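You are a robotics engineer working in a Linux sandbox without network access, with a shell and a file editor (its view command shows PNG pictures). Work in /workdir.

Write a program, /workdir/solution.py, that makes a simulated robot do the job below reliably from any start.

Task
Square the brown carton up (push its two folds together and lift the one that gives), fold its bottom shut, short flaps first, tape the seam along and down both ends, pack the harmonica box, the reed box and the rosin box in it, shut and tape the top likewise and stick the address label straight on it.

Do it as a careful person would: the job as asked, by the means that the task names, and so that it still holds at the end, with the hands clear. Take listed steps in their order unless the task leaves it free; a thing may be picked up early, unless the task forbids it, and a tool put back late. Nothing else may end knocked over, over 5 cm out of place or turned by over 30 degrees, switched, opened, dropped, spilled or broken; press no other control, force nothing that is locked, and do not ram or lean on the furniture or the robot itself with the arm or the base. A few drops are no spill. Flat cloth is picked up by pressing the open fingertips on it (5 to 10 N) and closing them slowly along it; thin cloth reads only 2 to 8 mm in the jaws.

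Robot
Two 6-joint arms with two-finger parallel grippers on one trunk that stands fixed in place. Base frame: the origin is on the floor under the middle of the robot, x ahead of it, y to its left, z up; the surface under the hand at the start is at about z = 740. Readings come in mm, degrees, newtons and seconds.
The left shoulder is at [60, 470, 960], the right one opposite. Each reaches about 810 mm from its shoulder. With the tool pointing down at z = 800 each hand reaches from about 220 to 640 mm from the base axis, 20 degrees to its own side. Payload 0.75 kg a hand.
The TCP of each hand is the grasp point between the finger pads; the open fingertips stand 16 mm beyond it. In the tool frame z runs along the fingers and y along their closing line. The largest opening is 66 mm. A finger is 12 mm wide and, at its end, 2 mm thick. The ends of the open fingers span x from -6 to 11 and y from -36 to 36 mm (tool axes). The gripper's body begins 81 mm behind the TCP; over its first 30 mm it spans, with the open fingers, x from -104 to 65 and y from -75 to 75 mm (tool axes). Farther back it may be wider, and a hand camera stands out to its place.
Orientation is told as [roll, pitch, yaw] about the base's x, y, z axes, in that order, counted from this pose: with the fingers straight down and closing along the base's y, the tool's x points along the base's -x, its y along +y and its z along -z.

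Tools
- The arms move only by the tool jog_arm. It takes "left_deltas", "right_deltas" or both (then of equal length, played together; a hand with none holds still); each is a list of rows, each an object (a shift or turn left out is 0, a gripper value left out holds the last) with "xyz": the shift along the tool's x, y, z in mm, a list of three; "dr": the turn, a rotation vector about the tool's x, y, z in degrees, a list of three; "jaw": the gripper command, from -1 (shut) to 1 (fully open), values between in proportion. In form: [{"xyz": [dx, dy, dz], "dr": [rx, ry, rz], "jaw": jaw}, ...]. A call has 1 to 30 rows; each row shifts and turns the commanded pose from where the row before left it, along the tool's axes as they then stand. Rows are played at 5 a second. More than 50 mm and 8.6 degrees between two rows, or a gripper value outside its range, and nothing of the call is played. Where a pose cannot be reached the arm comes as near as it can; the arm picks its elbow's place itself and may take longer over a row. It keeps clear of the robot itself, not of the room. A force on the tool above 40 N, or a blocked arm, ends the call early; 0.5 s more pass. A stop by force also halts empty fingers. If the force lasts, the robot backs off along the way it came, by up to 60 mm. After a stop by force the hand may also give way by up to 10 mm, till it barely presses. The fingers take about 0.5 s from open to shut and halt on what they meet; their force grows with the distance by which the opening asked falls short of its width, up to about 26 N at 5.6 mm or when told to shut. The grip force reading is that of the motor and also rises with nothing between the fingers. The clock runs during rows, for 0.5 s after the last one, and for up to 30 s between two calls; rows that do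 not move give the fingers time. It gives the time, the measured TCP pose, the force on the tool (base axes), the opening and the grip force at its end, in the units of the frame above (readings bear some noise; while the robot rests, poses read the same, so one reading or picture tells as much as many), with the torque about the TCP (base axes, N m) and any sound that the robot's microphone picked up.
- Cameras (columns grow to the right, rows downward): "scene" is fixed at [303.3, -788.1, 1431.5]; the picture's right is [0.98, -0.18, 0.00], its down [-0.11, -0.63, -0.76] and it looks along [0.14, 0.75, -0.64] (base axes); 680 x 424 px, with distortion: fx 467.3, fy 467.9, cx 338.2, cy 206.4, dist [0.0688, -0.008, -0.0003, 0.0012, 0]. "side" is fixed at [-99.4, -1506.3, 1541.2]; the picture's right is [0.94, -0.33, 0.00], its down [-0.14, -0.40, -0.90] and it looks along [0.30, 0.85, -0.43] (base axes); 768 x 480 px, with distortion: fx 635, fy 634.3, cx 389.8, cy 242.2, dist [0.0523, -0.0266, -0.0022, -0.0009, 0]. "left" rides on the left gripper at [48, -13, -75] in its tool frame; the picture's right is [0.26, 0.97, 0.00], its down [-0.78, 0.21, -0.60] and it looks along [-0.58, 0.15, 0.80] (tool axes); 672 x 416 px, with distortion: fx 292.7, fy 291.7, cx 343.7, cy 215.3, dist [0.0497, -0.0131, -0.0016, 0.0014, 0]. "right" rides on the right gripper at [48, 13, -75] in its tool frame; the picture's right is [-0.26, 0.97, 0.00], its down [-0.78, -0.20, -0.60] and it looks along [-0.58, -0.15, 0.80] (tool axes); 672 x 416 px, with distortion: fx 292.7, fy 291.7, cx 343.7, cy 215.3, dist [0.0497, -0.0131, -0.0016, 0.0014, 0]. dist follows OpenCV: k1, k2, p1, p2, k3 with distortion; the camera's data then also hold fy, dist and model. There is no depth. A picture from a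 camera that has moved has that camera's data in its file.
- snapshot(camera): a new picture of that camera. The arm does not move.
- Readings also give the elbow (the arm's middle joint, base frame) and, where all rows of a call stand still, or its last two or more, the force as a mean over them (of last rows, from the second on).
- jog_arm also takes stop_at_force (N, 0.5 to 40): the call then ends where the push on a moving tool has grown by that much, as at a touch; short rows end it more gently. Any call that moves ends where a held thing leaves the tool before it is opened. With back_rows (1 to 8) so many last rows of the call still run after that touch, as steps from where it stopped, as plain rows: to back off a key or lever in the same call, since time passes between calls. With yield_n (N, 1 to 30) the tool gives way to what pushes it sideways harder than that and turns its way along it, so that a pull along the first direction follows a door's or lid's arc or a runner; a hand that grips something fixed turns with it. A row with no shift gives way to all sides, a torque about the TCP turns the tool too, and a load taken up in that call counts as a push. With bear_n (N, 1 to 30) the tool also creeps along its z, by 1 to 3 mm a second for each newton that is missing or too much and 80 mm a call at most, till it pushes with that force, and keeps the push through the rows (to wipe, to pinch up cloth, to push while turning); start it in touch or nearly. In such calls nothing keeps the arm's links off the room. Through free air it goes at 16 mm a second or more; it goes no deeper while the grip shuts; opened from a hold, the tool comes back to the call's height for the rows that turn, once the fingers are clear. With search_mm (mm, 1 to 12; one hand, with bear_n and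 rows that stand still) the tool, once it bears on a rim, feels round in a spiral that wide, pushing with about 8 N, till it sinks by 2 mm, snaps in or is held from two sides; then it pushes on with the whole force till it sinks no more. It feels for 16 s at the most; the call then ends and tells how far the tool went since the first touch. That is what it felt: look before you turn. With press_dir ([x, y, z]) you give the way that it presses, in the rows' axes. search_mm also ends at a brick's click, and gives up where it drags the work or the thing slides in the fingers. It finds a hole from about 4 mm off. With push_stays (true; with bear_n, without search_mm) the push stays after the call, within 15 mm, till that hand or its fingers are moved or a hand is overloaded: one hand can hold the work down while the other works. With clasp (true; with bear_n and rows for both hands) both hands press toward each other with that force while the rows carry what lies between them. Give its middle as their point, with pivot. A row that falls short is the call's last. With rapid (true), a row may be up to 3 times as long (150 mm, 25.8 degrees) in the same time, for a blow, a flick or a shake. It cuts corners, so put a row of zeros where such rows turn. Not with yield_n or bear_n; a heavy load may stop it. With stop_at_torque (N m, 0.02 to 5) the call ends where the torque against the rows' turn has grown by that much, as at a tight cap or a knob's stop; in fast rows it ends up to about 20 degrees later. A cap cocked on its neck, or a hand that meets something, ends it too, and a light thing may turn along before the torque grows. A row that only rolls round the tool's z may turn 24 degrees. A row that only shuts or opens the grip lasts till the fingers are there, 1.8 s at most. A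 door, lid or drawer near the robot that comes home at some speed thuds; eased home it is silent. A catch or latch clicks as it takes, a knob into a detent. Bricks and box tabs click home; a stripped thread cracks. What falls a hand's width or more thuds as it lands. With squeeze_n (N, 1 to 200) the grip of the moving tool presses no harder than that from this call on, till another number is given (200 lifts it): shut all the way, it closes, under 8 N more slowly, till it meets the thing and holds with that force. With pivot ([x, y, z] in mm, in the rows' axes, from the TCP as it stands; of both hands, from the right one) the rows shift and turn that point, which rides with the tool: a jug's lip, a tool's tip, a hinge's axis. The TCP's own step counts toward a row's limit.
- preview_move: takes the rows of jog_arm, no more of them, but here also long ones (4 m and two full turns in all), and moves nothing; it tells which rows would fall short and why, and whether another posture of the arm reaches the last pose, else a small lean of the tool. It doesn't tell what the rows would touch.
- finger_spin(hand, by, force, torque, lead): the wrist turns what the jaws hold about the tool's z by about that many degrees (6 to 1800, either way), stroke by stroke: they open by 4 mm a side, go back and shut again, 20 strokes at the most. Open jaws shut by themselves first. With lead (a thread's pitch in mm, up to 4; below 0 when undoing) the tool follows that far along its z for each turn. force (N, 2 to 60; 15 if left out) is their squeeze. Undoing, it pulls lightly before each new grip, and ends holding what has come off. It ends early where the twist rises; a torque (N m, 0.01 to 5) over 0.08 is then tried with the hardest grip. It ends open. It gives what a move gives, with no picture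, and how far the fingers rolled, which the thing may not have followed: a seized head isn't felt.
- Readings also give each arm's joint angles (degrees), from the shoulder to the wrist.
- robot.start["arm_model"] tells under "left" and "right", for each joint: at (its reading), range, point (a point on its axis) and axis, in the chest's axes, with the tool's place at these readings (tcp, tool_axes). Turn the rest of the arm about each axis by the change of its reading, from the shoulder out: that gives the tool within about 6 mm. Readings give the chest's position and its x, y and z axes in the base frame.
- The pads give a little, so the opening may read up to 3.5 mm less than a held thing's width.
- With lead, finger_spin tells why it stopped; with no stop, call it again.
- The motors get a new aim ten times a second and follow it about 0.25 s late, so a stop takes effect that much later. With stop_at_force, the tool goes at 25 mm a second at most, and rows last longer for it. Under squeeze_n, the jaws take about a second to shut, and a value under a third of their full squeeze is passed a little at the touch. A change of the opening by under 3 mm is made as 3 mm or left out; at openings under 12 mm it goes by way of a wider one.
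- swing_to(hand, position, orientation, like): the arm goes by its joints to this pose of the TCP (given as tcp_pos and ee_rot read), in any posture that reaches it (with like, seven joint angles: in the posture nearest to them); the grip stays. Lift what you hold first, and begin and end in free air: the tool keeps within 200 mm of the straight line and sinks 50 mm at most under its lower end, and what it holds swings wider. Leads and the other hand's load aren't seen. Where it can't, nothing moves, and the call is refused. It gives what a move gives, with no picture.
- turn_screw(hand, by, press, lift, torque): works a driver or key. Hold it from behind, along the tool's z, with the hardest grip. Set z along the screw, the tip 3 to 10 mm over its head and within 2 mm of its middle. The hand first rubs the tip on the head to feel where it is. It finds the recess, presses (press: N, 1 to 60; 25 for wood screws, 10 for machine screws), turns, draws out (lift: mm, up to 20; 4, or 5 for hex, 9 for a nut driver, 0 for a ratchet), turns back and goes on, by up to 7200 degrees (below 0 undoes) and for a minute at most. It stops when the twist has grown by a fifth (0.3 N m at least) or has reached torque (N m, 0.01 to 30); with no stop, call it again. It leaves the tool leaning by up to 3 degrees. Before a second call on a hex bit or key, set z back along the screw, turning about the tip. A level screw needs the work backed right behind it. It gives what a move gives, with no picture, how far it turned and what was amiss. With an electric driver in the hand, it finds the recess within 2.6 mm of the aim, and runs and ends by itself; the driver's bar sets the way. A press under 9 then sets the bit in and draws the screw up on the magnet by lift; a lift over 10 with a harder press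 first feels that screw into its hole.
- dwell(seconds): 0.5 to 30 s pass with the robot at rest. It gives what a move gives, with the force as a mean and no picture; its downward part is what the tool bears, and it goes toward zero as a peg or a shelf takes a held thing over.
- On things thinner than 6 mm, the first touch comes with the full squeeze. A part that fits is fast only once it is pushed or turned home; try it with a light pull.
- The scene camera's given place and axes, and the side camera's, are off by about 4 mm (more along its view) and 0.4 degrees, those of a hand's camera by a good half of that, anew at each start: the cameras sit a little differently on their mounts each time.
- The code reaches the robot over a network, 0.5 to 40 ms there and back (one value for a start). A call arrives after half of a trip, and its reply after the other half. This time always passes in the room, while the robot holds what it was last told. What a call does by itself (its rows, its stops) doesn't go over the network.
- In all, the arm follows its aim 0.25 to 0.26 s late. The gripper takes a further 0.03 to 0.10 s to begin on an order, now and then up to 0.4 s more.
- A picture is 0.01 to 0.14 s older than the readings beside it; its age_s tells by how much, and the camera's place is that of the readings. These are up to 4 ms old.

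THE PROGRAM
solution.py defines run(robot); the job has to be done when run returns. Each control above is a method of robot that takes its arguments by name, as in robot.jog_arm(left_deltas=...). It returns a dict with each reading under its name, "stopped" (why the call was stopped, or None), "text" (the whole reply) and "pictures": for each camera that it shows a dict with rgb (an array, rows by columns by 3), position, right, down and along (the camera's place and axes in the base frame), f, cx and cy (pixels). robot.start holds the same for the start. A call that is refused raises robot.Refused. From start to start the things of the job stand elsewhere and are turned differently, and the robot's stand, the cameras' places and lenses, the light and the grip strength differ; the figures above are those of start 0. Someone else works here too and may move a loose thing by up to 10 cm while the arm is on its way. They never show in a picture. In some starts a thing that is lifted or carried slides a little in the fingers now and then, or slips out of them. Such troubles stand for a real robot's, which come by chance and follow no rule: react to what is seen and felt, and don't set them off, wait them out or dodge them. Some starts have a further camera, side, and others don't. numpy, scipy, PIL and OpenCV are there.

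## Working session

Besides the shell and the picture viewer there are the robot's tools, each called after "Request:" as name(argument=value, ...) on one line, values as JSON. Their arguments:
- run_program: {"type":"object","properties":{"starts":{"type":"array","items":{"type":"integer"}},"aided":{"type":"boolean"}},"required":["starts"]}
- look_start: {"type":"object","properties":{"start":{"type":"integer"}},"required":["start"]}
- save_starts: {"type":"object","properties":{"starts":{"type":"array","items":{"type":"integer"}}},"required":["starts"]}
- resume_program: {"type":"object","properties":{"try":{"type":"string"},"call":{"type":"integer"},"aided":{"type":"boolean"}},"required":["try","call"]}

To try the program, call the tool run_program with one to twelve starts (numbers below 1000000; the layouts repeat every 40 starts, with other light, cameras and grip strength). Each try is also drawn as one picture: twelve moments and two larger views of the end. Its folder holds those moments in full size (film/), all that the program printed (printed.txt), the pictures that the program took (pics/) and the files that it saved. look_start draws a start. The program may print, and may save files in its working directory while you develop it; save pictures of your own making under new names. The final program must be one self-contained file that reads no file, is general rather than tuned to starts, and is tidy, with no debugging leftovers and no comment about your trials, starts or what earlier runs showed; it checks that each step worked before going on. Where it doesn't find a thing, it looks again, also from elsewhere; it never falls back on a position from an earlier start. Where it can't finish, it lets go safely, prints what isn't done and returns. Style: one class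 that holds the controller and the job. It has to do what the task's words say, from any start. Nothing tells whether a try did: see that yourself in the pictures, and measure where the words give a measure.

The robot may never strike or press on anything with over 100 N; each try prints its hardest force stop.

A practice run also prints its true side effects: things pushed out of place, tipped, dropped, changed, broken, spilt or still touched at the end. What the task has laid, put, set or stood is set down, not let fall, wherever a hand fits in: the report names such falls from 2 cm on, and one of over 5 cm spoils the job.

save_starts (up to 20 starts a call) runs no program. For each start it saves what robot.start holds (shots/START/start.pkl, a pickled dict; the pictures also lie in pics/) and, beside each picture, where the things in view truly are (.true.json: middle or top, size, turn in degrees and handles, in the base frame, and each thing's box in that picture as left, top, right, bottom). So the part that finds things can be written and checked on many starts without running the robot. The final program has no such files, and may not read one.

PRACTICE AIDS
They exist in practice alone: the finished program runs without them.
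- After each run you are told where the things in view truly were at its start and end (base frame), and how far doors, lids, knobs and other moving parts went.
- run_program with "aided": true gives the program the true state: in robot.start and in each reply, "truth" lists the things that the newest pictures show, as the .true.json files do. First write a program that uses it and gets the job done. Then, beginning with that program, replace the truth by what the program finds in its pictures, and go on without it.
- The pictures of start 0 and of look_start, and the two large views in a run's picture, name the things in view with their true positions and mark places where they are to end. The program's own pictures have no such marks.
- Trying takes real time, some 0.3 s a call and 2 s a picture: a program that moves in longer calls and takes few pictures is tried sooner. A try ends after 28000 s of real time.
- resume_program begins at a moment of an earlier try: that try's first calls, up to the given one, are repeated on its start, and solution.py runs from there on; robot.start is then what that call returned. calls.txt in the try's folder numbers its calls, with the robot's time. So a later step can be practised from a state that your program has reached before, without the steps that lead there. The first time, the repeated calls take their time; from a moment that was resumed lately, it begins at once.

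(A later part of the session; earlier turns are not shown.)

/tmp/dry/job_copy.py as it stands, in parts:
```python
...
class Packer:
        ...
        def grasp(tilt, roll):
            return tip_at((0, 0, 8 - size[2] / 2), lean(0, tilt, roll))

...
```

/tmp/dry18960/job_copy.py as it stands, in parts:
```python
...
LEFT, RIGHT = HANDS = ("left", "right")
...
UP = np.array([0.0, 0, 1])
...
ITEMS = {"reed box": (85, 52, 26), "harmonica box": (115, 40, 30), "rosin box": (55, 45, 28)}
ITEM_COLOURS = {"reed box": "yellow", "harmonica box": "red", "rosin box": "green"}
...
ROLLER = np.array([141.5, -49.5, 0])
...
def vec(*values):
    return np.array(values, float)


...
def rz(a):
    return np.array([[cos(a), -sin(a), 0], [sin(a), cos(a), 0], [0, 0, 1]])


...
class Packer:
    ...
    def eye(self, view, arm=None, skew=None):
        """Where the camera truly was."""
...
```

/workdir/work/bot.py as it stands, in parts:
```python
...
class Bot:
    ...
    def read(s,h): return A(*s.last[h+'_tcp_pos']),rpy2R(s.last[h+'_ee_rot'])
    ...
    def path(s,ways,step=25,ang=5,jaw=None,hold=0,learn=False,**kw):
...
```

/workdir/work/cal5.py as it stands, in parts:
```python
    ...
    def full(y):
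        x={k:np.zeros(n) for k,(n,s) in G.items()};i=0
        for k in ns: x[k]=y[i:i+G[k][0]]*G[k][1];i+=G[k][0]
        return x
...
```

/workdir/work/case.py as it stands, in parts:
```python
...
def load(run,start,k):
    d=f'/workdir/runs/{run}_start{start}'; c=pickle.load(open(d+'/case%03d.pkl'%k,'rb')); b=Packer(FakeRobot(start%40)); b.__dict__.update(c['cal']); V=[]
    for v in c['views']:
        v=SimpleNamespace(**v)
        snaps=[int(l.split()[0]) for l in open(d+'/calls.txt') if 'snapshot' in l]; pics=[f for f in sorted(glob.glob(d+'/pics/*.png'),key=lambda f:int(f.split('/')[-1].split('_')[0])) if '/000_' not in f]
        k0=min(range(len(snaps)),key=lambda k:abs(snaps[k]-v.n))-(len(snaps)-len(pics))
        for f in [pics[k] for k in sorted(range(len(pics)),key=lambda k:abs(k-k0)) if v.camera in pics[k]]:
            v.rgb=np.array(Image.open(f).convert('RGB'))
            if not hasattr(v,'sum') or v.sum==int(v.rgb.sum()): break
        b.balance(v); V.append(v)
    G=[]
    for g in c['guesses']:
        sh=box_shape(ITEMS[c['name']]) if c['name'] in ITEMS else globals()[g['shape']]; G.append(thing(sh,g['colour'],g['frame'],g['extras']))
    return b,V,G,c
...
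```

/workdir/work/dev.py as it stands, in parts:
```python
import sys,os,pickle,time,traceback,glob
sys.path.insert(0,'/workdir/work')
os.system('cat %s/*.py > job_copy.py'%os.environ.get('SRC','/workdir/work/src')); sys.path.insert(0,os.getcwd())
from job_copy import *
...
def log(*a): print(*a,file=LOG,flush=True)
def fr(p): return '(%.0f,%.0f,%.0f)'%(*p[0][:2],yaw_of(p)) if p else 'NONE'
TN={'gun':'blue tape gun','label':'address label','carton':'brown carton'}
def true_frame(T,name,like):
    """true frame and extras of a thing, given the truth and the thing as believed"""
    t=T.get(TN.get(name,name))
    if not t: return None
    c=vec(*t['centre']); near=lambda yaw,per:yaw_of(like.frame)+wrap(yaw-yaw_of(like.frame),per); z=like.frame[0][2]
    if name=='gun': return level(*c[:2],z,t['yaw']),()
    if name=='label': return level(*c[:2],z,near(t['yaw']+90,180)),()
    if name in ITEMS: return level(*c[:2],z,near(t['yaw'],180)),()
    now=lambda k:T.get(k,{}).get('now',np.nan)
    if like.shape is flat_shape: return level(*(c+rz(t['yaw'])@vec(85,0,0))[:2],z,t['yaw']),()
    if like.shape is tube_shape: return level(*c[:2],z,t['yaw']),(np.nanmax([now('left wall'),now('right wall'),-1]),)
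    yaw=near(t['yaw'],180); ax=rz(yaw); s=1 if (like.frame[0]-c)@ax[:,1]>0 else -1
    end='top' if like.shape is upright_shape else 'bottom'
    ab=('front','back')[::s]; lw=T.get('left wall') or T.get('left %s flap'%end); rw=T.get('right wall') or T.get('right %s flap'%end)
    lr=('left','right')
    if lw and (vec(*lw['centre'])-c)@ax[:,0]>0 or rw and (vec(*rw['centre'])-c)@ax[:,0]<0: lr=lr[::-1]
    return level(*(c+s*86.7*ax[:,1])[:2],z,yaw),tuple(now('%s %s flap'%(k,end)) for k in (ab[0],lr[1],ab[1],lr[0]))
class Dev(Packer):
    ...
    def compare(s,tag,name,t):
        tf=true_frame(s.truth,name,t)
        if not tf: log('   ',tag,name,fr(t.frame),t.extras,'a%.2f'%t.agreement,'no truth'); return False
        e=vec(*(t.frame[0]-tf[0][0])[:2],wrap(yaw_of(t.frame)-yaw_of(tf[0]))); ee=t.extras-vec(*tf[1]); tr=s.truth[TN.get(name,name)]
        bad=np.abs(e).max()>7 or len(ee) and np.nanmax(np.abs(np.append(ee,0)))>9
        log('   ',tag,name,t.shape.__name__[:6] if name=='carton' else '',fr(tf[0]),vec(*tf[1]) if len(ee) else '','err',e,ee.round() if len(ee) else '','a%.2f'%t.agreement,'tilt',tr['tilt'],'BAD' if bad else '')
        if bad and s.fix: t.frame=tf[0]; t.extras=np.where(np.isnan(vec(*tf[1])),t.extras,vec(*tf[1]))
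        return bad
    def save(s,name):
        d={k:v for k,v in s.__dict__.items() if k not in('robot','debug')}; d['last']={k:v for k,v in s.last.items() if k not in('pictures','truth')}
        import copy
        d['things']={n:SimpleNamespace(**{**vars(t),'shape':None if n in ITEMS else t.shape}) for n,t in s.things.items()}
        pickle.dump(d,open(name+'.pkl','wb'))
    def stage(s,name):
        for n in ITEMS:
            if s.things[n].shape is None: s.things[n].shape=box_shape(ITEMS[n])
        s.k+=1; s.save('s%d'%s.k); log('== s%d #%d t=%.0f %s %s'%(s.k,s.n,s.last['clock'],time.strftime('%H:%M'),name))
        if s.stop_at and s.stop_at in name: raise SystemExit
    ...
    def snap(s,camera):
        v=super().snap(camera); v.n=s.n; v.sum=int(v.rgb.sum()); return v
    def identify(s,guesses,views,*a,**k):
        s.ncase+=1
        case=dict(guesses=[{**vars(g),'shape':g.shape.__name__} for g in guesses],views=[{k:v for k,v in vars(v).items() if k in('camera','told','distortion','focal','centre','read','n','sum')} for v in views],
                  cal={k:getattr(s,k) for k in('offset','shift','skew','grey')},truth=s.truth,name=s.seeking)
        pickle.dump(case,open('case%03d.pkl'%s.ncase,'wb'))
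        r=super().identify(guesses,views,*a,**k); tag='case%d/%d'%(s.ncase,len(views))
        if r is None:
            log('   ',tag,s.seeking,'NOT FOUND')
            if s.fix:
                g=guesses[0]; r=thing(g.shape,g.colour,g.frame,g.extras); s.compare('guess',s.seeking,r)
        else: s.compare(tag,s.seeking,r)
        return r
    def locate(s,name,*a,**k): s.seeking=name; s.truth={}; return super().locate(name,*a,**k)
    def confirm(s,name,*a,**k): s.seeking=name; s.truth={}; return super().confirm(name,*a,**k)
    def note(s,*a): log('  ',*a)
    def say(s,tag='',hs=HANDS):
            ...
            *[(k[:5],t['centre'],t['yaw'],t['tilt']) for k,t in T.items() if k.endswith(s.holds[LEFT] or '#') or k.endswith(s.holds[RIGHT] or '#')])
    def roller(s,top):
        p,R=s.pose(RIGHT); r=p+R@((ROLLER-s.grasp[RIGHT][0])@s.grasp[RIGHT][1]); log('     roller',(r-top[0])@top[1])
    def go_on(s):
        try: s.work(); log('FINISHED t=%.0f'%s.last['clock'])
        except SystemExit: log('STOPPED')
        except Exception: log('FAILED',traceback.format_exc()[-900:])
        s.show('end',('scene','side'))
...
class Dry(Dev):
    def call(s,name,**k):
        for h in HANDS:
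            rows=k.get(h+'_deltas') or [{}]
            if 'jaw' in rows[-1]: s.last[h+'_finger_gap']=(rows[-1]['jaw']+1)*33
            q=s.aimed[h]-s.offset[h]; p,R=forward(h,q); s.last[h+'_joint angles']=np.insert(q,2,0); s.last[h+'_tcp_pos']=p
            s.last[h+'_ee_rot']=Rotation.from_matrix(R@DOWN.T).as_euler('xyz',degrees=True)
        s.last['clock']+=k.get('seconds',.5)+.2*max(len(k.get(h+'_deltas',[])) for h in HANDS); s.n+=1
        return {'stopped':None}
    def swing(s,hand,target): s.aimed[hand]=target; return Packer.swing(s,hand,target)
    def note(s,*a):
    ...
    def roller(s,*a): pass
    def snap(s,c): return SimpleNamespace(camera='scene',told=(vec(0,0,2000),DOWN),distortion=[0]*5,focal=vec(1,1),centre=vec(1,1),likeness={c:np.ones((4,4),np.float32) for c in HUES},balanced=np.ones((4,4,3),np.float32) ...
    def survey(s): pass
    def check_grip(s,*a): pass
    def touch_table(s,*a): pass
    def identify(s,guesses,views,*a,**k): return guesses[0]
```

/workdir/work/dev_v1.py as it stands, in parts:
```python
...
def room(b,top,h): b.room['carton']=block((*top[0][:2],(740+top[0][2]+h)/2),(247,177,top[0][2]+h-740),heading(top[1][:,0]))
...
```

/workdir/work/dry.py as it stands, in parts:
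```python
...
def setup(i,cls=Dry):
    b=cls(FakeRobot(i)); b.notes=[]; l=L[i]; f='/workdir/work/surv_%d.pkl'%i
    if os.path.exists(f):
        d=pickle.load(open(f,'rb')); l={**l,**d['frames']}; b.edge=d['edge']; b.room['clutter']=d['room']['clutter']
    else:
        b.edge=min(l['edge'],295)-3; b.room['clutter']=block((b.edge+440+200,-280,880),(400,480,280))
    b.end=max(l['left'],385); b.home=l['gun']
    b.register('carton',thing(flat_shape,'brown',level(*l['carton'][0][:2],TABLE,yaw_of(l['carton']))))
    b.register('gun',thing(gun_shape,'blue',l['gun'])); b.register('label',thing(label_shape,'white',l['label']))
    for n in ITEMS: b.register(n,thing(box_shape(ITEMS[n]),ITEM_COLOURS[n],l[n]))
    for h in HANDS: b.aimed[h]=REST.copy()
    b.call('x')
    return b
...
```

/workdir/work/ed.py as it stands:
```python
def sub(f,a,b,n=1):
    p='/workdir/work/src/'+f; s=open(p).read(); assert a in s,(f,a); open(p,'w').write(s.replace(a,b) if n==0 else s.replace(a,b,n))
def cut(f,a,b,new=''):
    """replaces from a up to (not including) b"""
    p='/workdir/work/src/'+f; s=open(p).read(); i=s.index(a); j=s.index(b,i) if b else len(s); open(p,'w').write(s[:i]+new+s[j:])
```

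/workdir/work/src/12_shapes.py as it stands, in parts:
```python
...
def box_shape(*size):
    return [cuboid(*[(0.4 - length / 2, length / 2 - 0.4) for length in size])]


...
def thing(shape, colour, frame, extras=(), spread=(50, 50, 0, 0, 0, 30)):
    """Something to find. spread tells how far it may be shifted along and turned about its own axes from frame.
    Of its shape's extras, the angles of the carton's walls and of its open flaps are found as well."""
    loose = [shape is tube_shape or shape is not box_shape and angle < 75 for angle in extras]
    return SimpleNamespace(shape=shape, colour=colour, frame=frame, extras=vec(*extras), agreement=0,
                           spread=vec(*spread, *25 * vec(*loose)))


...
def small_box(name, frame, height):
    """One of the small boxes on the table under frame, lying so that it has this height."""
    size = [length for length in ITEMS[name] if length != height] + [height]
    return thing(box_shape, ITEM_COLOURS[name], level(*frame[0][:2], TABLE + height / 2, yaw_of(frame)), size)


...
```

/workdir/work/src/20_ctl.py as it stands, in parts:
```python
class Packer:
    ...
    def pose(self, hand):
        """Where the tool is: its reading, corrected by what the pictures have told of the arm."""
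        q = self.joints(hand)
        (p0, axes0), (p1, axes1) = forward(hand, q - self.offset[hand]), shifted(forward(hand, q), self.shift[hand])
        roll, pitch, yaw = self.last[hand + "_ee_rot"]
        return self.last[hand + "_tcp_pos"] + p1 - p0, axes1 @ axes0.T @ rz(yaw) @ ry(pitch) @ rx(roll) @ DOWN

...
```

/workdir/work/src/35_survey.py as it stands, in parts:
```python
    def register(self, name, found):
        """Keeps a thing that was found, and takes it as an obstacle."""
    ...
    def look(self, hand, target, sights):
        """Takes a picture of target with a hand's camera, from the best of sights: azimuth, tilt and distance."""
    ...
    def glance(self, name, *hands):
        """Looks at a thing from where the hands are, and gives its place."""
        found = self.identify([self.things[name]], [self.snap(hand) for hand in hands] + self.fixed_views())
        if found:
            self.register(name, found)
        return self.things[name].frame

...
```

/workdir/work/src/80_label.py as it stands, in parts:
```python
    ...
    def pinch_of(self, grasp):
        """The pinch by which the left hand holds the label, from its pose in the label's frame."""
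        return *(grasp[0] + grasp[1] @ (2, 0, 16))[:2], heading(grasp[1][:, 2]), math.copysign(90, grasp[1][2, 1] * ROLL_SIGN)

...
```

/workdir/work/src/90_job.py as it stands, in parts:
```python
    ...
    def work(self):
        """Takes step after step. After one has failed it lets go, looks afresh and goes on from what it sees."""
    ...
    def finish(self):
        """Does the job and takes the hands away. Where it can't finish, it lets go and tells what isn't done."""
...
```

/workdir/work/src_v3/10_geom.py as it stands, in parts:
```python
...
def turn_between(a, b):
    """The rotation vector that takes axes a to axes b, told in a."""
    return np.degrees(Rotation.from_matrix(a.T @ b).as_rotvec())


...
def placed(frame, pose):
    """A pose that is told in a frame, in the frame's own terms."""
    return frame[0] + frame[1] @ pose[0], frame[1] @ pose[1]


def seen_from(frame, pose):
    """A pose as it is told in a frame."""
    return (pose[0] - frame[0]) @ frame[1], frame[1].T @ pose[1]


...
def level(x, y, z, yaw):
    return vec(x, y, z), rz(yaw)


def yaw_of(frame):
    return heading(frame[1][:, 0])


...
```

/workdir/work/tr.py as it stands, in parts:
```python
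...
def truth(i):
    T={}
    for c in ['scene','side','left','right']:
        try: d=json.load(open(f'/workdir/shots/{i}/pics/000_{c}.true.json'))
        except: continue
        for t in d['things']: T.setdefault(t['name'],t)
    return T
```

```bash
cd /workdir/work; cat > /tmp/e3.py <<'EOF'
import sys; sys.path.insert(0,'/workdir/work')
from ed import *
sub('80_label.py'," * ROLL_SIGN","")
def rep(f,a,b):
    p='/workdir/work/'+f; s=open(p).read(); assert a in s,(f,a); open(p,'w').write(s.replace(a,b,1))
rep('dev.py',"'carton':'brown carton'}","'carton':'brown carton','label on top':'address label'}")
rep('dev.py',"if name=='label': return","if name.startswith('label'): return")
rep('dev.py',"near(t['yaw'],180)),()\n    now","near(t['yaw'],180)),like.extras\n    now")
rep('dev.py',"if like.shape is tube_shape: return level(*c[:2],z,t['yaw'])","if like.shape is tube_shape: return level(*(c+rz(t['yaw'])@vec(85,0,0))[:2],z,t['yaw'])")
rep('dev.py',"""        import copy
        d['things']={n:SimpleNamespace(**{**vars(t),'shape':None if n in ITEMS else t.shape}) for n,t in s.things.items()}
""","")
rep('dev.py',"""        for n in ITEMS:
            if s.things[n].shape is None: s.things[n].shape=box_shape(ITEMS[n])
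""","")
rep('dev.py',"vec(*tf[1]) if len(ee) else '','err',e,ee.round() if len(ee) else ''","vec(*tf[1]) if name=='carton' else '','err',e,ee.round() if name=='carton' else ''")
rep('dev.py',"    def confirm(s,name,*a,**k): s.seeking=name; s.truth={}; return super().confirm(name,*a,**k)\n","""    def glance(s,name,*a,**k): s.seeking=name; s.truth={}; return super().glance(name,*a,**k)
    def in_hand(s,hand,spread):
        s.truth={}; s.ncase+=1; name=s.holds[hand]; snaps=[]; snap=s.snap
        s.snap=lambda c:(snaps.append(snap(c)),snaps[-1])[1]
        try: g=super().in_hand(hand,spread)
        finally:
            del s.snap; t=s.truth.get(TN[name],{}); nominal=placed(s.pose(hand),seen_from(s.grasp[hand],ORIGIN))
            pickle.dump(dict(guesses=[dict(shape=s.things[name].shape.__name__,colour=s.things[name].colour,frame=nominal,extras=())],views=s.dump_views(snaps),cal=s.cal(),truth=s.truth,name=name,pose=s.pose(hand),spread=spread),open('case%03d.pkl'%s.ncase,'wb'))
        f=placed(s.pose(hand),seen_from(g,ORIGIN)); d=seen_from(nominal,f)
        log('    case%d in_hand'%s.ncase,name,'shift',d[0],'turn',turn_between(np.eye(3),d[1]),'fit',f[0],'tilt %.1f'%np.degrees(np.arccos(f[1][2,2])),'pitch %.1f'%np.degrees(np.arcsin(-f[1][2,0])),'truth',{k:v for k,v in t.items() if k in('centre','yaw','tilt')})
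        return g
    def dump_views(s,views): return [{k:v for k,v in vars(v).items() if k in('camera','told','distortion','focal','centre','read','n','sum')} for v in views]
    def cal(s): return {k:getattr(s,k) for k in('offset','shift','skew','grey')}
""")
rep('dev.py',"""views=[{k:v for k,v in vars(v).items() if k in('camera','told','distortion','focal','centre','read','n','sum')} for v in views],
                  cal={k:getattr(s,k) for k in('offset','shift','skew','grey')},""","views=s.dump_views(views),cal=s.cal(),")
rep('dev.py',"""    def roller(s,top):
        p,R=s.pose(RIGHT); r=p+R@((ROLLER-s.grasp[RIGHT][0])@s.grasp[RIGHT][1]); log('     roller',(r-top[0])@top[1])""","""    def roller(s,top,grasp):
        p,R=s.pose(RIGHT); r=p+R@((ROLLER-grasp[0])@grasp[1]); log('     roller',(r-top[0])@top[1],'heard',len(s.heard),set(s.heard))""")
rep('dev.py',"try: s.work(); log('FINISHED t=%.0f'%s.last['clock'])","try: s.finish(); log('FINISHED t=%.0f'%s.last['clock'],'not done:',[j for j in JOB if j not in s.done])")
rep('dev.py',"        return {'stopped':None}\n","        s.heard+=['rip']\n        return {'stopped':None}\n")
rep('dev.py',"    def check_grip(s,*a): pass\n","""    def check_grip(s,*a): pass
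    def check_hold(s,*a): pass
    def brownness(s,view,balls): return np.full(len(balls),.7 if len(s.notes)%1==0 and s.flip() else .4)
    def flip(s): s.fl=not getattr(s,'fl',False); return s.fl
    def in_hand(s,hand,spread): return s.grasp[hand]
    def is_packed(s,name):
        top=s.things['carton'].frame; s.look(LEFT, top[0] - 75 * UP, itertools.product((yaw_of(top), yaw_of(top) + 180), (0, 8), (350, 400))); s.room.pop(name,None); return True
""")
rep('dry.py',"b.register(n,thing(box_shape(ITEMS[n]),ITEM_COLOURS[n],l[n]))","b.register(n,small_box(n,l[n],ITEMS[n][2]))")
rep('case.py',"sh=box_shape(ITEMS[c['name']]) if c['name'] in ITEMS else globals()[g['shape']]; G.append(thing(sh,g['colour'],g['frame'],g['extras']))","G.append(thing(globals()[g['shape']],g['colour'],g['frame'],g['extras'],*([c['spread']] if 'spread' in c else [])))")
EOF
python3 /tmp/e3.py && python3 dry.py "[1]" v 2>&1 | cut -c1-160 | tail -70
```

```text
taping score 14.163979223069346
chosen ('left', (-45, 60, 0)) score 30
chosen ('right', ()) score 17
chosen ('left', (-77.27269389234363, 48, 470, 0)) score 32
chosen ('right', (46.49128375337981, 35, 470, 90)) score 32
chosen ('left', (-75.0, 55, 300, 0)) score 33
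tape left [70. 70.] [40. 40.]
tape left [70. 70.] [40. 40.]
chosen ('right', (105.0, 55, 300, -90)) score 30
tape right [70. 70.] [40. 40.]
tape right [70. 70.] [40. 40.]
== turn the carton over
chosen ('left', (array([ 95., -45.,   1.]), 13, 90)) ('right', (array([ 95., -45.,   1.]), 13, 90)) score 18
chosen ('left', (-77.62229722866829, 35, 470, 45)) score 33
chosen ('right', (37.65065095535941, 35, 470, 90)) score 33
chosen ('left', (1, -18)) ('right', (1, -18)) score 16
chosen ('left', (-76.0433708045957, 48, 470, 0)) score 30
chosen ('right', (73.16933401671608, 48, 470, 0)) score 31
== pack the reed box
reed box left [ 0.2  0.  -1. ] score 9
chosen ('left', (-85.0, 8, 350, 90)) score 31
== pack the harmonica box
harmonica box left [-0.2  0.  -1. ] score 8
chosen ('left', (-85.0, 8, 350, 90)) score 31
== pack the rosin box
rosin box left [-0.4  0.  -0.9] score 11
chosen ('left', (-85.0, 8, 350, 90)) score 31
== fold the short top flaps
chosen ('left', (42, 180)) ('right', (30, 180)) score 19
chosen ('left', (-46.043370804595696, 35, 470, -90)) score 33
chosen ('right', (43.16933401671607, 35, 470, 90)) score 32
== fold the far top flap
chosen ('left', (75, 0)) score 26
chosen ('left', (-76.24705472913658, 48, 470, 45)) score 30
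chosen ('right', (43.36386199261111, 35, 470, 90)) score 35
== fold the near top flap
chosen ('left', (75, 0)) score 26
chosen ('left', (-46.043370804595696, 48, 470, -45)) score 30
chosen ('right', (43.16933401671607, 35, 470, 90)) score 35
== move the carton for work on its top
chosen ('left', (1, 62, 0)) score 17
chosen ('left', (-77.27269389234363, 48, 470, 45)) score 30
chosen ('right', (31.49128375337981, 35, 470, 90)) score 34
== tape the top
chosen ('left', (35, 0)) ('right', (25, 0)) score 20
chosen ('right', ()) score 13
taping score 13.77293426892448
chosen ('left', (-45, 50, 0)) score 22
chosen ('right', ()) score 17
chosen ('left', (-77.27269389234363, 48, 470, 0)) score 32
chosen ('right', (61.49128375337981, 35, 470, 90)) score 32
chosen ('left', (-75.0, 40, 300, 0)) score 34
tape left [70. 70.] [40. 40.]
tape left [70. 70.] [40. 40.]
chosen ('right', (85.0, 40, 300, 45)) score 32
tape right [70. 70.] [40. 40.]
tape right [70. 70.] [40. 40.]
== take the label
chosen ('left', (-41.00908690157022, 35, 470, 0)) score 33
chosen ('left', ((-46, 0, 0, 90), 55)) score 18
== lay the label on
chosen ('left', (-1,)) score 13
chosen ('right', (85.0, 35, 300, 0)) score 31
pinch [-46.   0.   0.  90.]
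chosen ('right', (180, 35, 90)) score 33
== press the label down
chosen ('left', (-43.707285889038594, 48, 470, 90)) score 32
chosen ('right', (45.939345630466015, 35, 470, 45)) score 32
LABEL [-0. 43.  3.] -1.1398664102280186e-15
chosen ('right', (180, 30, 180)) score 31
```

```bash
cd /workdir/work; nproc; time ./dryall
```

```text
2
0(8) 2(8) 4(8) 6(8) 8(8) 10(6) 12(8) 16(7) 18(8) 22(7) 24(8) 26(5) 28(8) 30(7) 32(8) 36(7) 38(8) 1(8) 3(8) 5(8) 7(8) 9(8) 11(8) 13(6) 15(8) 17(8) 23(7) 25(7) 27(5) 31(7) 33(8) 35(8) 37(7) 
14 FAIL at take the label: there is no room or reach for the next move t=1075 calls 381 cpu 11 min score 8
20 FAIL at pack the reed box: no hand finds a way to move the reed box t=616 calls 203 cpu 17 min score 8
34 FAIL at put the gun back: there is no room or reach for the next move t=1223 calls 442 cpu 13 min score 7
     WHY right () ['q4 57..76 q5 30..35 q6 -133..-111 q3>148 q2<5 shelf -3 first 10', 'q4 -122..-103 q5 -35..-30 q6 46..68 q3>148 q2<5 shelf -3 first 10']
19 FAIL at put the rosin box aside: there is no room for the rosin box t=25 calls 18 cpu 2 min score 35
21 FAIL at move the gun aside: there is no other place for the gun t=133 calls 75 cpu 62 min score 8
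29 FAIL at take the label: there is no room or reach for the next move t=1033 calls 366 cpu 7 min score 8
39 FAIL at slide the flat carton clear: there is no room or reach for the next move t=111 calls 67 cpu 7 min score 17
     WHY left (array([-180., -112.,   10.]), 0, 0) unreach [(0, 801), (1, 798), (2, 827), (3, 854), (4, 878), (5, 880)]
     WHY left (array([-180., -112.,   10.]), 0, 90) unreach [(0, 799), (1, 797), (2, 826), (3, 852), (4, 876), (5, 879)]
     WHY left (array([-180., -112.,   10.]), 0, -90) unreach [(0, 798), (1, 796), (2, 825), (3, 852), (4, 875), (5, 878)]
     WHY right (array([  69.2, -112. ,   10. ]), 0, 0) ['q4 0..0 q5 45..62 q6 15..16 q3>81 q2<42 label 42 first 57']
     WHY right (array([  69.2, -112. ,   10. ]), 0, -90) ['q4 0..0 q5 45..61 q6 -74..-73 q3>82 q2<42 label 28 first 57']
     WHY right (array([  13.8, -112. ,   10. ]), 13, 0) ['q4 -6..-3 q5 33..47 q6 14..19 q3>84 q2<41 label 31 first 41']
real	4m11.466s
user	7m39.491s
sys	0m0.316s
```

```bash
cd /workdir; cat > solution.py <<'EOF'
import sys; sys.path.insert(0,'/workdir/work')
from dev import *
def run(robot):
    Dev.fix=False
    Dev(robot).go_on()
EOF
free -m
```

```text
               total        used        free      shared  buff/cache   available
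Mem:            3984         364        3459          13         402        3620
Swap:              0           0           0
```

Request:
run_program(starts=[0,2,4,5,8,11,12,13,16,25,26], aided=true)

```text
start 0: the program ran to its end; ended at 1770 s after 976 calls; force stops 0; side effects: none; picture: runs/058_start0/film.png
truly, at the start (base frame, mm): brown carton middle [359.0, -225.0, 742.0], turned -4.0 degrees; harmonica box middle [417.0, 184.0, 755.0], turned -66.0 degrees; brown carton inside top [356.0, -270.0, 828.0], turned -4.0 degrees; reed box middle [359.0, 9.0, 753.0], turned 139.0 degrees; rosin box middle [317.0, 203.0, 754.0], turned 127.0 degrees; address label middle [549.0, 38.0, 815.0], turned -92.0 degrees; brown carton back bottom flap middle [523.0, -329.0, 752.0], turned to 0.0 degrees (shut 90.0, open 0.0); brown carton right bottom flap middle [558.0, -327.0, 745.0], turned to -0.0 degrees (shut 90.0, open 0.0); brown carton front bottom flap middle [353.0, -319.0, 742.0], turned to 0.0 degrees (shut 90.0, open 0.0); brown carton back wall middle [529.0, -235.0, 752.0], turned to 178.0 degrees (shut 90.0, open 0.0); brown carton left bottom flap middle [319.0, -313.0, 749.0], turned to 0.0 degrees (shut 90.0, open 0.0); brown carton left wall middle [324.0, -223.0, 749.0], turned to 2.0 degrees (shut 90.0, open 0.0); label feeder middle [575.0, 37.0, 777.0], turned -92.0 degrees; brown carton left top flap middle [330.0, -133.0, 749.0], turned to 0.0 degrees (shut 90.0, open 0.0); brown carton front top flap middle [365.0, -131.0, 742.0], turned to 0.0 degrees (shut 90.0, open 0.0); brown carton back top flap middle [534.0, -142.0, 752.0], turned to 0.0 degrees (shut 90.0, open 0.0)
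truly, at the end (base frame, mm): brown carton middle [453.0, -90.0, 792.0], turned -47.0 degrees; address label middle [360.0, -178.0, 845.0], turned -136.0 degrees; blue tape gun middle [427.0, -585.0, 769.0], turned 21.0 degrees; brown carton right top flap middle [445.0, -210.0, 839.0], turned to 90.0 degrees (shut 90.0, open 0.0); brown carton back top flap middle [363.0, -184.0, 843.0], turned to 90.2 degrees (shut 90.0, open 0.0); brown carton back wall middle [331.0, -214.0, 792.0], turned to 92.1 degrees (shut 90.0, open 0.0); brown carton right wall middle [476.0, -241.0, 792.0], turned to 87.9 degrees (shut 90.0, open 0.0); brown carton front top flap middle [422.0, -120.0, 843.0], turned to 90.2 degrees (shut 90.0, open 0.0)
truly, parts that move: brown carton back bottom flap turns from 90 (shut) to 0 (open) degrees: 0 at the start, -3.9 to 90.3 on the way, 90 at the end; brown carton right bottom flap turns from 90 (shut) to 0 (open) degrees: -0 at the start, -0.1 to 148.5 on the way, 89.7 at the end; brown carton front bottom flap turns from 90 (shut) to 0 (open) degrees: 0 at the start, 0 to 90.3 on the way, 90 at the end; brown carton back wall turns from 90 (shut) to 0 (open) degrees: 178 at the start, 45 to 178 on the way, 92.1 at the end; brown carton left bottom flap turns from 90 (shut) to 0 (open) degrees: 0 at the start, 0 to 147.5 on the way, 89.7 at the end; brown carton left wall turns from 90 (shut) to 0 (open) degrees: 2 at the start, 2 to 135 on the way, 87.9 at the end; brown carton left top flap turns from 90 (shut) to 0 (open) degrees: 0 at the start, 0 to 151 on the way, 90.9 at the end; brown carton front top flap turns from 90 (shut) to 0 (open) degrees: 0 at the start, -2.3 to 90.3 on the way, 90.2 at the end
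Couldn't tape the bottom: the tape is missing at the left end.

start 2: the program ran to its end; ended at 1638 s after 897 calls; force stops 0; side effects: none; picture: runs/058_start2/film.png
truly, at the start (base frame, mm): brown carton middle [329.0, -125.0, 742.0], turned -63.0 degrees; harmonica box middle [266.0, 123.0, 755.0], turned 100.0 degrees; brown carton inside top [289.0, -145.0, 828.0], turned -63.0 degrees; reed box middle [372.0, 89.0, 753.0], turned -172.0 degrees; rosin box middle [415.0, 247.0, 754.0], turned 38.0 degrees; address label middle [583.0, 7.0, 815.0], turned -87.0 degrees; brown carton left wall middle [313.0, -93.0, 749.0], turned to 2.0 degrees (shut 90.0, open 0.0); brown carton left bottom flap middle [233.0, -134.0, 749.0], turned to 0.0 degrees (shut 90.0, open 0.0); brown carton front bottom flap middle [245.0, -167.0, 742.0], turned to 0.0 degrees (shut 90.0, open 0.0); brown carton left top flap middle [394.0, -53.0, 749.0], turned to 0.0 degrees (shut 90.0, open 0.0); brown carton front top flap middle [413.0, -82.0, 742.0], turned to 0.0 degrees (shut 90.0, open 0.0); brown carton back wall middle [406.0, -276.0, 752.0], turned to 178.0 degrees (shut 90.0, open 0.0); brown carton back bottom flap middle [322.0, -319.0, 752.0], turned to 0.0 degrees (shut 90.0, open 0.0); brown carton back top flap middle [489.0, -234.0, 752.0], turned to 0.0 degrees (shut 90.0, open 0.0); brown carton right wall middle [421.0, -308.0, 745.0], turned to 2.0 degrees (shut 90.0, open 0.0); brown carton right bottom flap middle [341.0, -348.0, 745.0], turned to -0.0 degrees (shut 90.0, open 0.0)
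truly, at the end (base frame, mm): brown carton middle [438.0, -123.0, 792.0], turned -58.0 degrees; address label middle [403.0, -143.0, 845.0], turned -147.0 degrees; brown carton right top flap middle [407.0, -237.0, 839.0], turned to 90.0 degrees (shut 90.0, open 0.0); brown carton right wall middle [431.0, -273.0, 792.0], turned to 89.3 degrees (shut 90.0, open 0.0); brown carton back top flap middle [329.0, -195.0, 843.0], turned to 90.2 degrees (shut 90.0, open 0.0); blue tape gun middle [529.0, -540.0, 769.0], turned 21.0 degrees; brown carton back wall middle [293.0, -218.0, 792.0], turned to 90.7 degrees (shut 90.0, open 0.0); brown carton front top flap middle [402.0, -146.0, 843.0], turned to 90.3 degrees (shut 90.0, open 0.0)
truly, parts that move: brown carton left wall turns from 90 (shut) to 0 (open) degrees: 2 at the start, 2 to 135 on the way, 89.3 at the end; brown carton left bottom flap turns from 90 (shut) to 0 (open) degrees: 0 at the start, 0 to 147.6 on the way, 89.7 at the end; brown carton front bottom flap turns from 90 (shut) to 0 (open) degrees: 0 at the start, -0.1 to 90.3 on the way, 90 at the end; brown carton left top flap turns from 90 (shut) to 0 (open) degrees: 0 at the start, 0 to 151.2 on the way, 90.7 at the end; brown carton front top flap turns from 90 (shut) to 0 (open) degrees: 0 at the start, -1.2 to 90.3 on the way, 90.3 at the end; brown carton back wall turns from 90 (shut) to 0 (open) degrees: 178 at the start, 45 to 178 on the way, 90.7 at the end; brown carton back bottom flap turns from 90 (shut) to 0 (open) degrees: 0 at the start, -3.6 to 90.3 on the way, 90 at the end; brown carton back top flap turns from 90 (shut) to 0 (open) degrees: 0 at the start, -0.7 to 90.3 on the way, 90.2 at the end
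Couldn't tape the top: the tape is missing at the left end.

start 4: the program ran to its end; ended at 1462 s after 802 calls; force stops 0; side effects: none; picture: runs/058_start4/film.png
truly, at the start (base frame, mm): brown carton middle [465.0, -217.0, 742.0], turned -82.0 degrees; harmonica box middle [288.0, -7.0, 755.0], turned -101.0 degrees; brown carton inside top [421.0, -223.0, 828.0], turned -82.0 degrees; reed box middle [459.0, 28.0, 753.0], turned 49.0 degrees; rosin box middle [348.0, 186.0, 754.0], turned 13.0 degrees; address label middle [559.0, 66.0, 815.0], turned -87.0 degrees; brown carton left bottom flap middle [371.0, -195.0, 749.0], turned to 0.0 degrees (shut 90.0, open 0.0); brown carton front bottom flap middle [372.0, -230.0, 742.0], turned to 0.0 degrees (shut 90.0, open 0.0); brown carton left wall middle [460.0, -182.0, 749.0], turned to 2.0 degrees (shut 90.0, open 0.0); brown carton back bottom flap middle [396.0, -398.0, 752.0], turned to 0.0 degrees (shut 90.0, open 0.0); brown carton back wall middle [489.0, -385.0, 752.0], turned to 178.0 degrees (shut 90.0, open 0.0); brown carton left top flap middle [549.0, -169.0, 749.0], turned to 0.0 degrees (shut 90.0, open 0.0); brown carton front top flap middle [558.0, -204.0, 742.0], turned to 0.0 degrees (shut 90.0, open 0.0); brown carton right bottom flap middle [405.0, -432.0, 745.0], turned to -0.0 degrees (shut 90.0, open 0.0); brown carton right wall middle [494.0, -420.0, 745.0], turned to 2.0 degrees (shut 90.0, open 0.0); brown carton back top flap middle [582.0, -372.0, 752.0], turned to 0.0 degrees (shut 90.0, open 0.0)
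truly, at the end (base frame, mm): brown carton middle [459.0, -90.0, 792.0], turned -49.0 degrees; address label middle [352.0, -176.0, 845.0], turned -139.0 degrees; blue tape gun middle [456.0, -626.0, 769.0], turned 30.0 degrees; brown carton right top flap middle [445.0, -208.0, 839.0], turned to 90.0 degrees (shut 90.0, open 0.0); brown carton back top flap middle [361.0, -177.0, 843.0], turned to 90.3 degrees (shut 90.0, open 0.0); brown carton right wall middle [473.0, -240.0, 792.0], turned to 89.3 degrees (shut 90.0, open 0.0); brown carton back wall middle [329.0, -205.0, 792.0], turned to 90.7 degrees (shut 90.0, open 0.0); brown carton front top flap middle [426.0, -118.0, 843.0], turned to 90.2 degrees (shut 90.0, open 0.0)
truly, parts that move: brown carton left bottom flap turns from 90 (shut) to 0 (open) degrees: 0 at the start, 0 to 147.9 on the way, 89.7 at the end; brown carton front bottom flap turns from 90 (shut) to 0 (open) degrees: 0 at the start, 0 to 90.3 on the way, 90 at the end; brown carton left wall turns from 90 (shut) to 0 (open) degrees: 2 at the start, 2 to 135 on the way, 89.3 at the end; brown carton back bottom flap turns from 90 (shut) to 0 (open) degrees: 0 at the start, -3.9 to 90.3 on the way, 90 at the end; brown carton back wall turns from 90 (shut) to 0 (open) degrees: 178 at the start, 45 to 178 on the way, 90.7 at the end; brown carton left top flap turns from 90 (shut) to 0 (open) degrees: 0 at the start, 0 to 149.4 on the way, 90 at the end; brown carton front top flap turns from 90 (shut) to 0 (open) degrees: 0 at the start, -1.5 to 90.3 on the way, 90.2 at the end; brown carton right bottom flap turns from 90 (shut) to 0 (open) degrees: -0 at the start, -0 to 149.9 on the way, 89.7 at the end

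start 5: the program ran to its end; ended at 1126 s after 612 calls; force stops 0; side effects: none; picture: runs/058_start5/film.png
truly, at the start (base frame, mm): brown carton middle [420.0, -201.0, 742.0], turned -107.0 degrees; harmonica box middle [273.0, 60.0, 755.0], turned -112.0 degrees; brown carton inside top [378.0, -188.0, 828.0], turned -107.0 degrees; reed box middle [393.0, 18.0, 753.0], turned -51.0 degrees; rosin box middle [438.0, 209.0, 754.0], turned -176.0 degrees; address label middle [500.0, 21.0, 815.0], turned -90.0 degrees; brown carton left bottom flap middle [345.0, -141.0, 749.0], turned to 0.0 degrees (shut 90.0, open 0.0); brown carton front bottom flap middle [331.0, -173.0, 742.0], turned to 0.0 degrees (shut 90.0, open 0.0); brown carton left wall middle [431.0, -168.0, 749.0], turned to 2.0 degrees (shut 90.0, open 0.0); brown carton back bottom flap middle [280.0, -335.0, 752.0], turned to 0.0 degrees (shut 90.0, open 0.0); brown carton back wall middle [369.0, -364.0, 752.0], turned to 178.0 degrees (shut 90.0, open 0.0); brown carton left top flap middle [517.0, -195.0, 749.0], turned to 0.0 degrees (shut 90.0, open 0.0); brown carton front top flap middle [510.0, -230.0, 742.0], turned to 0.0 degrees (shut 90.0, open 0.0); label feeder middle [526.0, 21.0, 777.0], turned -90.0 degrees; brown carton back top flap middle [459.0, -392.0, 752.0], turned to 0.0 degrees (shut 90.0, open 0.0); carton leaflet middle [700.0, -280.0, 873.0], turned -101.0 degrees
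truly, at the end (base frame, mm): brown carton middle [317.0, -177.0, 876.0], turned -48.0 degrees; harmonica box middle [447.0, 310.0, 755.0], turned -180.0 degrees; brown carton inside top [382.0, -119.0, 921.0], turned -48.0 degrees; reed box middle [328.0, 311.0, 753.0], turned -179.0 degrees; rosin box middle [557.0, 282.0, 754.0], turned -179.0 degrees; address label middle [500.0, 21.0, 815.0], turned -90.0 degrees; brown carton right bottom flap middle [437.0, -179.0, 923.0], turned to 90.4 degrees (shut 90.0, open 0.0); brown carton right wall middle [464.0, -212.0, 876.0], turned to 88.3 degrees (shut 90.0, open 0.0); brown carton front bottom flap middle [349.0, -148.0, 927.0], turned to 90.3 degrees (shut 90.0, open 0.0); blue tape gun middle [438.0, -683.0, 769.0], turned 18.0 degrees; brown carton right top flap middle [464.0, -212.0, 787.0], turned to -0.0 degrees (shut 90.0, open 0.0); brown carton back bottom flap middle [418.0, -94.0, 927.0], turned to 90.3 degrees (shut 90.0, open 0.0); brown carton left bottom flap middle [330.0, -63.0, 923.0], turned to 90.8 degrees (shut 90.0, open 0.0)
truly, parts that move: brown carton left bottom flap turns from 90 (shut) to 0 (open) degrees: 0 at the start, 0 to 149.2 on the way, 90.8 at the end; brown carton front bottom flap turns from 90 (shut) to 0 (open) degrees: 0 at the start, 0 to 90.3 on the way, 90.3 at the end; brown carton left wall turns from 90 (shut) to 0 (open) degrees: 2 at the start, 2 to 135 on the way, 88.3 at the end; brown carton back bottom flap turns from 90 (shut) to 0 (open) degrees: 0 at the start, -4.3 to 90.3 on the way, 90.3 at the end; brown carton back wall turns from 90 (shut) to 0 (open) degrees: 178 at the start, 45 to 178 on the way, 91.7 at the end; brown carton left top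 flap turns from 90 (shut) to 0 (open) degrees: 0 at the start, 0 to 0 on the way, 0 at the end; brown carton front top flap turns from 90 (shut) to 0 (open) degrees: 0 at the start, -0.9 to 3.4 on the way, 1.6 at the end; brown carton back top flap turns from 90 (shut) to 0 (open) degrees: 0 at the start, -0.5 to 3.9 on the way, 0.5 at the end
Couldn't tape the bottom: a pose is out of reach.
Couldn't tape the bottom: a pose is out of reach.
Couldn't tape the bottom: a pose is out of reach.
Couldn't tape the bottom: a pose is out of reach.
Giving up, as it didn't manage to tape the bottom. Not done: tape the bottom, turn the carton over, pack the reed box, pack the harmonica box, pack the rosin box, fold the short top flaps, tape the top, lay the label on, press the label down.

start 8: the program ran to its end; ended at 1096 s after 600 calls; force stops 0; side effects: none; picture: runs/058_start8/film.png
truly, at the start (base frame, mm): brown carton middle [529.0, -181.0, 742.0], turned -104.0 degrees; harmonica box middle [382.0, 89.0, 755.0], turned -93.0 degrees; brown carton inside top [486.0, -170.0, 828.0], turned -104.0 degrees; reed box middle [339.0, -137.0, 753.0], turned 75.0 degrees; rosin box middle [575.0, 171.0, 754.0], turned 115.0 degrees; address label middle [572.0, 48.0, 815.0], turned -106.0 degrees; brown carton back wall middle [489.0, -346.0, 752.0], turned to 178.0 degrees (shut 90.0, open 0.0); brown carton right wall middle [480.0, -380.0, 745.0], turned to 2.0 degrees (shut 90.0, open 0.0); brown carton back bottom flap middle [398.0, -323.0, 752.0], turned to 0.0 degrees (shut 90.0, open 0.0); brown carton back top flap middle [580.0, -368.0, 752.0], turned to 0.0 degrees (shut 90.0, open 0.0); brown carton right bottom flap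 middle [393.0, -359.0, 745.0], turned to -0.0 degrees (shut 90.0, open 0.0); brown carton right top flap middle [568.0, -401.0, 745.0], turned to -0.0 degrees (shut 90.0, open 0.0); brown carton front bottom flap middle [438.0, -158.0, 742.0], turned to 0.0 degrees (shut 90.0, open 0.0); brown carton left wall middle [537.0, -147.0, 749.0], turned to 2.0 degrees (shut 90.0, open 0.0); brown carton front top flap middle [620.0, -203.0, 742.0], turned to 0.0 degrees (shut 90.0, open 0.0); brown carton left bottom flap middle [450.0, -125.0, 749.0], turned to 0.0 degrees (shut 90.0, open 0.0)
truly, at the end (base frame, mm): brown carton middle [350.0, -160.0, 876.0], turned -48.0 degrees; harmonica box middle [473.0, 341.0, 755.0], turned 180.0 degrees; brown carton inside top [415.0, -102.0, 921.0], turned -48.0 degrees; reed box middle [351.0, 343.0, 753.0], turned -180.0 degrees; rosin box middle [575.0, 171.0, 754.0], turned 115.0 degrees; address label middle [572.0, 48.0, 815.0], turned -106.0 degrees; brown carton right bottom flap middle [470.0, -161.0, 923.0], turned to 90.9 degrees (shut 90.0, open 0.0); brown carton front bottom flap middle [382.0, -131.0, 927.0], turned to 90.2 degrees (shut 90.0, open 0.0); brown carton right wall middle [498.0, -194.0, 876.0], turned to 88.0 degrees (shut 90.0, open 0.0); brown carton back bottom flap middle [451.0, -77.0, 927.0], turned to 90.3 degrees (shut 90.0, open 0.0); brown carton right top flap middle [498.0, -194.0, 787.0], turned to -0.0 degrees (shut 90.0, open 0.0); brown carton front top flap middle [351.0, -159.0, 783.0], turned to 1.7 degrees (shut 90.0, open 0.0)
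truly, parts that move: brown carton back wall turns from 90 (shut) to 0 (open) degrees: 178 at the start, 45 to 178 on the way, 92 at the end; brown carton right wall turns from 90 (shut) to 0 (open) degrees: 2 at the start, 2 to 135 on the way, 88 at the end; brown carton back bottom flap turns from 90 (shut) to 0 (open) degrees: 0 at the start, -3.8 to 90.3 on the way, 90.3 at the end; brown carton back top flap turns from 90 (shut) to 0 (open) degrees: 0 at the start, -0.7 to 3.7 on the way, 0.2 at the end; brown carton right bottom flap turns from 90 (shut) to 0 (open) degrees: -0 at the start, -0 to 149.4 on the way, 90.9 at the end; brown carton right top flap turns from 90 (shut) to 0 (open) degrees: -0 at the start, -0.1 to -0 on the way, -0 at the end; brown carton front bottom flap turns from 90 (shut) to 0 (open) degrees: 0 at the start, 0 to 90.3 on the way, 90.2 at the end; brown carton left wall turns from 90 (shut) to 0 (open) degrees: 2 at the start, 2 to 135 on the way, 88 at the end
Couldn't tape the bottom: a pose is out of reach.
Couldn't tape the bottom: a pose is out of reach.
Couldn't tape the bottom: a pose is out of reach.
Couldn't tape the bottom: a pose is out of reach.
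Giving up, as it didn't manage to tape the bottom. Not done: tape the bottom, turn the carton over, pack the reed box, pack the harmonica box, pack the rosin box, fold the short top flaps, tape the top, lay the label on, press the label down.

start 11: the program ran to its end; ended at 1206 s after 641 calls; force stops 0; side effects: none; picture: runs/058_start11/film.png
truly, at the start (base frame, mm): brown carton middle [352.0, -204.0, 742.0], turned -68.0 degrees; harmonica box middle [310.0, 237.0, 755.0], turned 143.0 degrees; brown carton inside top [311.0, -221.0, 828.0], turned -68.0 degrees; reed box middle [352.0, 98.0, 753.0], turned -104.0 degrees; rosin box middle [500.0, 210.0, 754.0], turned 110.0 degrees; address label middle [594.0, -19.0, 815.0], turned -91.0 degrees; brown carton back wall middle [417.0, -361.0, 752.0], turned to 178.0 degrees (shut 90.0, open 0.0); brown carton back top flap middle [504.0, -326.0, 752.0], turned to 0.0 degrees (shut 90.0, open 0.0); brown carton left wall middle [339.0, -172.0, 749.0], turned to 2.0 degrees (shut 90.0, open 0.0); brown carton front top flap middle [439.0, -168.0, 742.0], turned to 0.0 degrees (shut 90.0, open 0.0); brown carton left top flap middle [422.0, -137.0, 749.0], turned to 0.0 degrees (shut 90.0, open 0.0); brown carton right wall middle [430.0, -394.0, 745.0], turned to 2.0 degrees (shut 90.0, open 0.0); brown carton back bottom flap middle [330.0, -397.0, 752.0], turned to 0.0 degrees (shut 90.0, open 0.0); brown carton right top flap middle [513.0, -360.0, 745.0], turned to -0.0 degrees (shut 90.0, open 0.0); brown carton front bottom flap middle [265.0, -240.0, 742.0], turned to 0.0 degrees (shut 90.0, open 0.0); brown carton left bottom flap middle [256.0, -206.0, 749.0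], turned to 0.0 degrees (shut 90.0, open 0.0)
truly, at the end (base frame, mm): brown carton middle [306.0, -181.0, 876.0], turned -50.0 degrees; harmonica box middle [484.0, 313.0, 755.0], turned -179.0 degrees; brown carton inside top [372.0, -125.0, 921.0], turned -50.0 degrees; reed box middle [365.0, 323.0, 753.0], turned 1.0 degrees; rosin box middle [500.0, 210.0, 754.0], turned 110.0 degrees; address label middle [594.0, -19.0, 815.0], turned -91.0 degrees; brown carton right bottom flap middle [422.0, -185.0, 923.0], turned to 90.1 degrees (shut 90.0, open 0.0); brown carton right wall middle [450.0, -218.0, 876.0], turned to 90.2 degrees (shut 90.0, open 0.0); brown carton front bottom flap middle [339.0, -153.0, 927.0], turned to 90.2 degrees (shut 90.0, open 0.0); brown carton right top flap middle [450.0, -218.0, 787.0], turned to 0.0 degrees (shut 90.0, open 0.0); brown carton back bottom flap middle [405.0, -96.0, 927.0], turned to 90.3 degrees (shut 90.0, open 0.0); blue tape gun middle [557.0, -606.0, 769.0], turned 10.0 degrees; brown carton front top flap middle [306.0, -180.0, 783.0], turned to 1.6 degrees (shut 90.0, open 0.0); brown carton left bottom flap middle [321.0, -64.0, 923.0], turned to 90.0 degrees (shut 90.0, open 0.0)
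truly, parts that move: brown carton back wall turns from 90 (shut) to 0 (open) degrees: 178 at the start, 45 to 178 on the way, 89.8 at the end; brown carton back top flap turns from 90 (shut) to 0 (open) degrees: 0 at the start, -0.3 to 3.8 on the way, 0.3 at the end; brown carton left wall turns from 90 (shut) to 0 (open) degrees: 2 at the start, 2 to 135 on the way, 90.2 at the end; brown carton front top flap turns from 90 (shut) to 0 (open) degrees: 0 at the start, -1.3 to 2.9 on the way, 1.6 at the end; brown carton left top flap turns from 90 (shut) to 0 (open) degrees: 0 at the start, 0 to 0 on the way, -0 at the end; brown carton right wall turns from 90 (shut) to 0 (open) degrees: 2 at the start, 2 to 135 on the way, 90.2 at the end; brown carton back bottom flap turns from 90 (shut) to 0 (open) degrees: 0 at the start, -3.6 to 90.3 on the way, 90.3 at the end; brown carton right top flap turns from 90 (shut) to 0 (open) degrees: -0 at the start, -0 to -0 on the way, 0 at the end
Couldn't tape the bottom: the tape is missing at the left end.
Couldn't tape the bottom: the tape is missing at the left end.
Couldn't tape the bottom: the tape is missing at the left end.
Couldn't tape the bottom: a pose is out of reach.
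Giving up, as it didn't manage to tape the bottom. Not done: tape the bottom, turn the carton over, pack the reed box, pack the harmonica box, pack the rosin box, fold the short top flaps, tape the top, lay the label on, press the label down.

start 12: the program ran to its end; ended at 1002 s after 543 calls; force stops 0; side effects: none; picture: runs/058_start12/film.png
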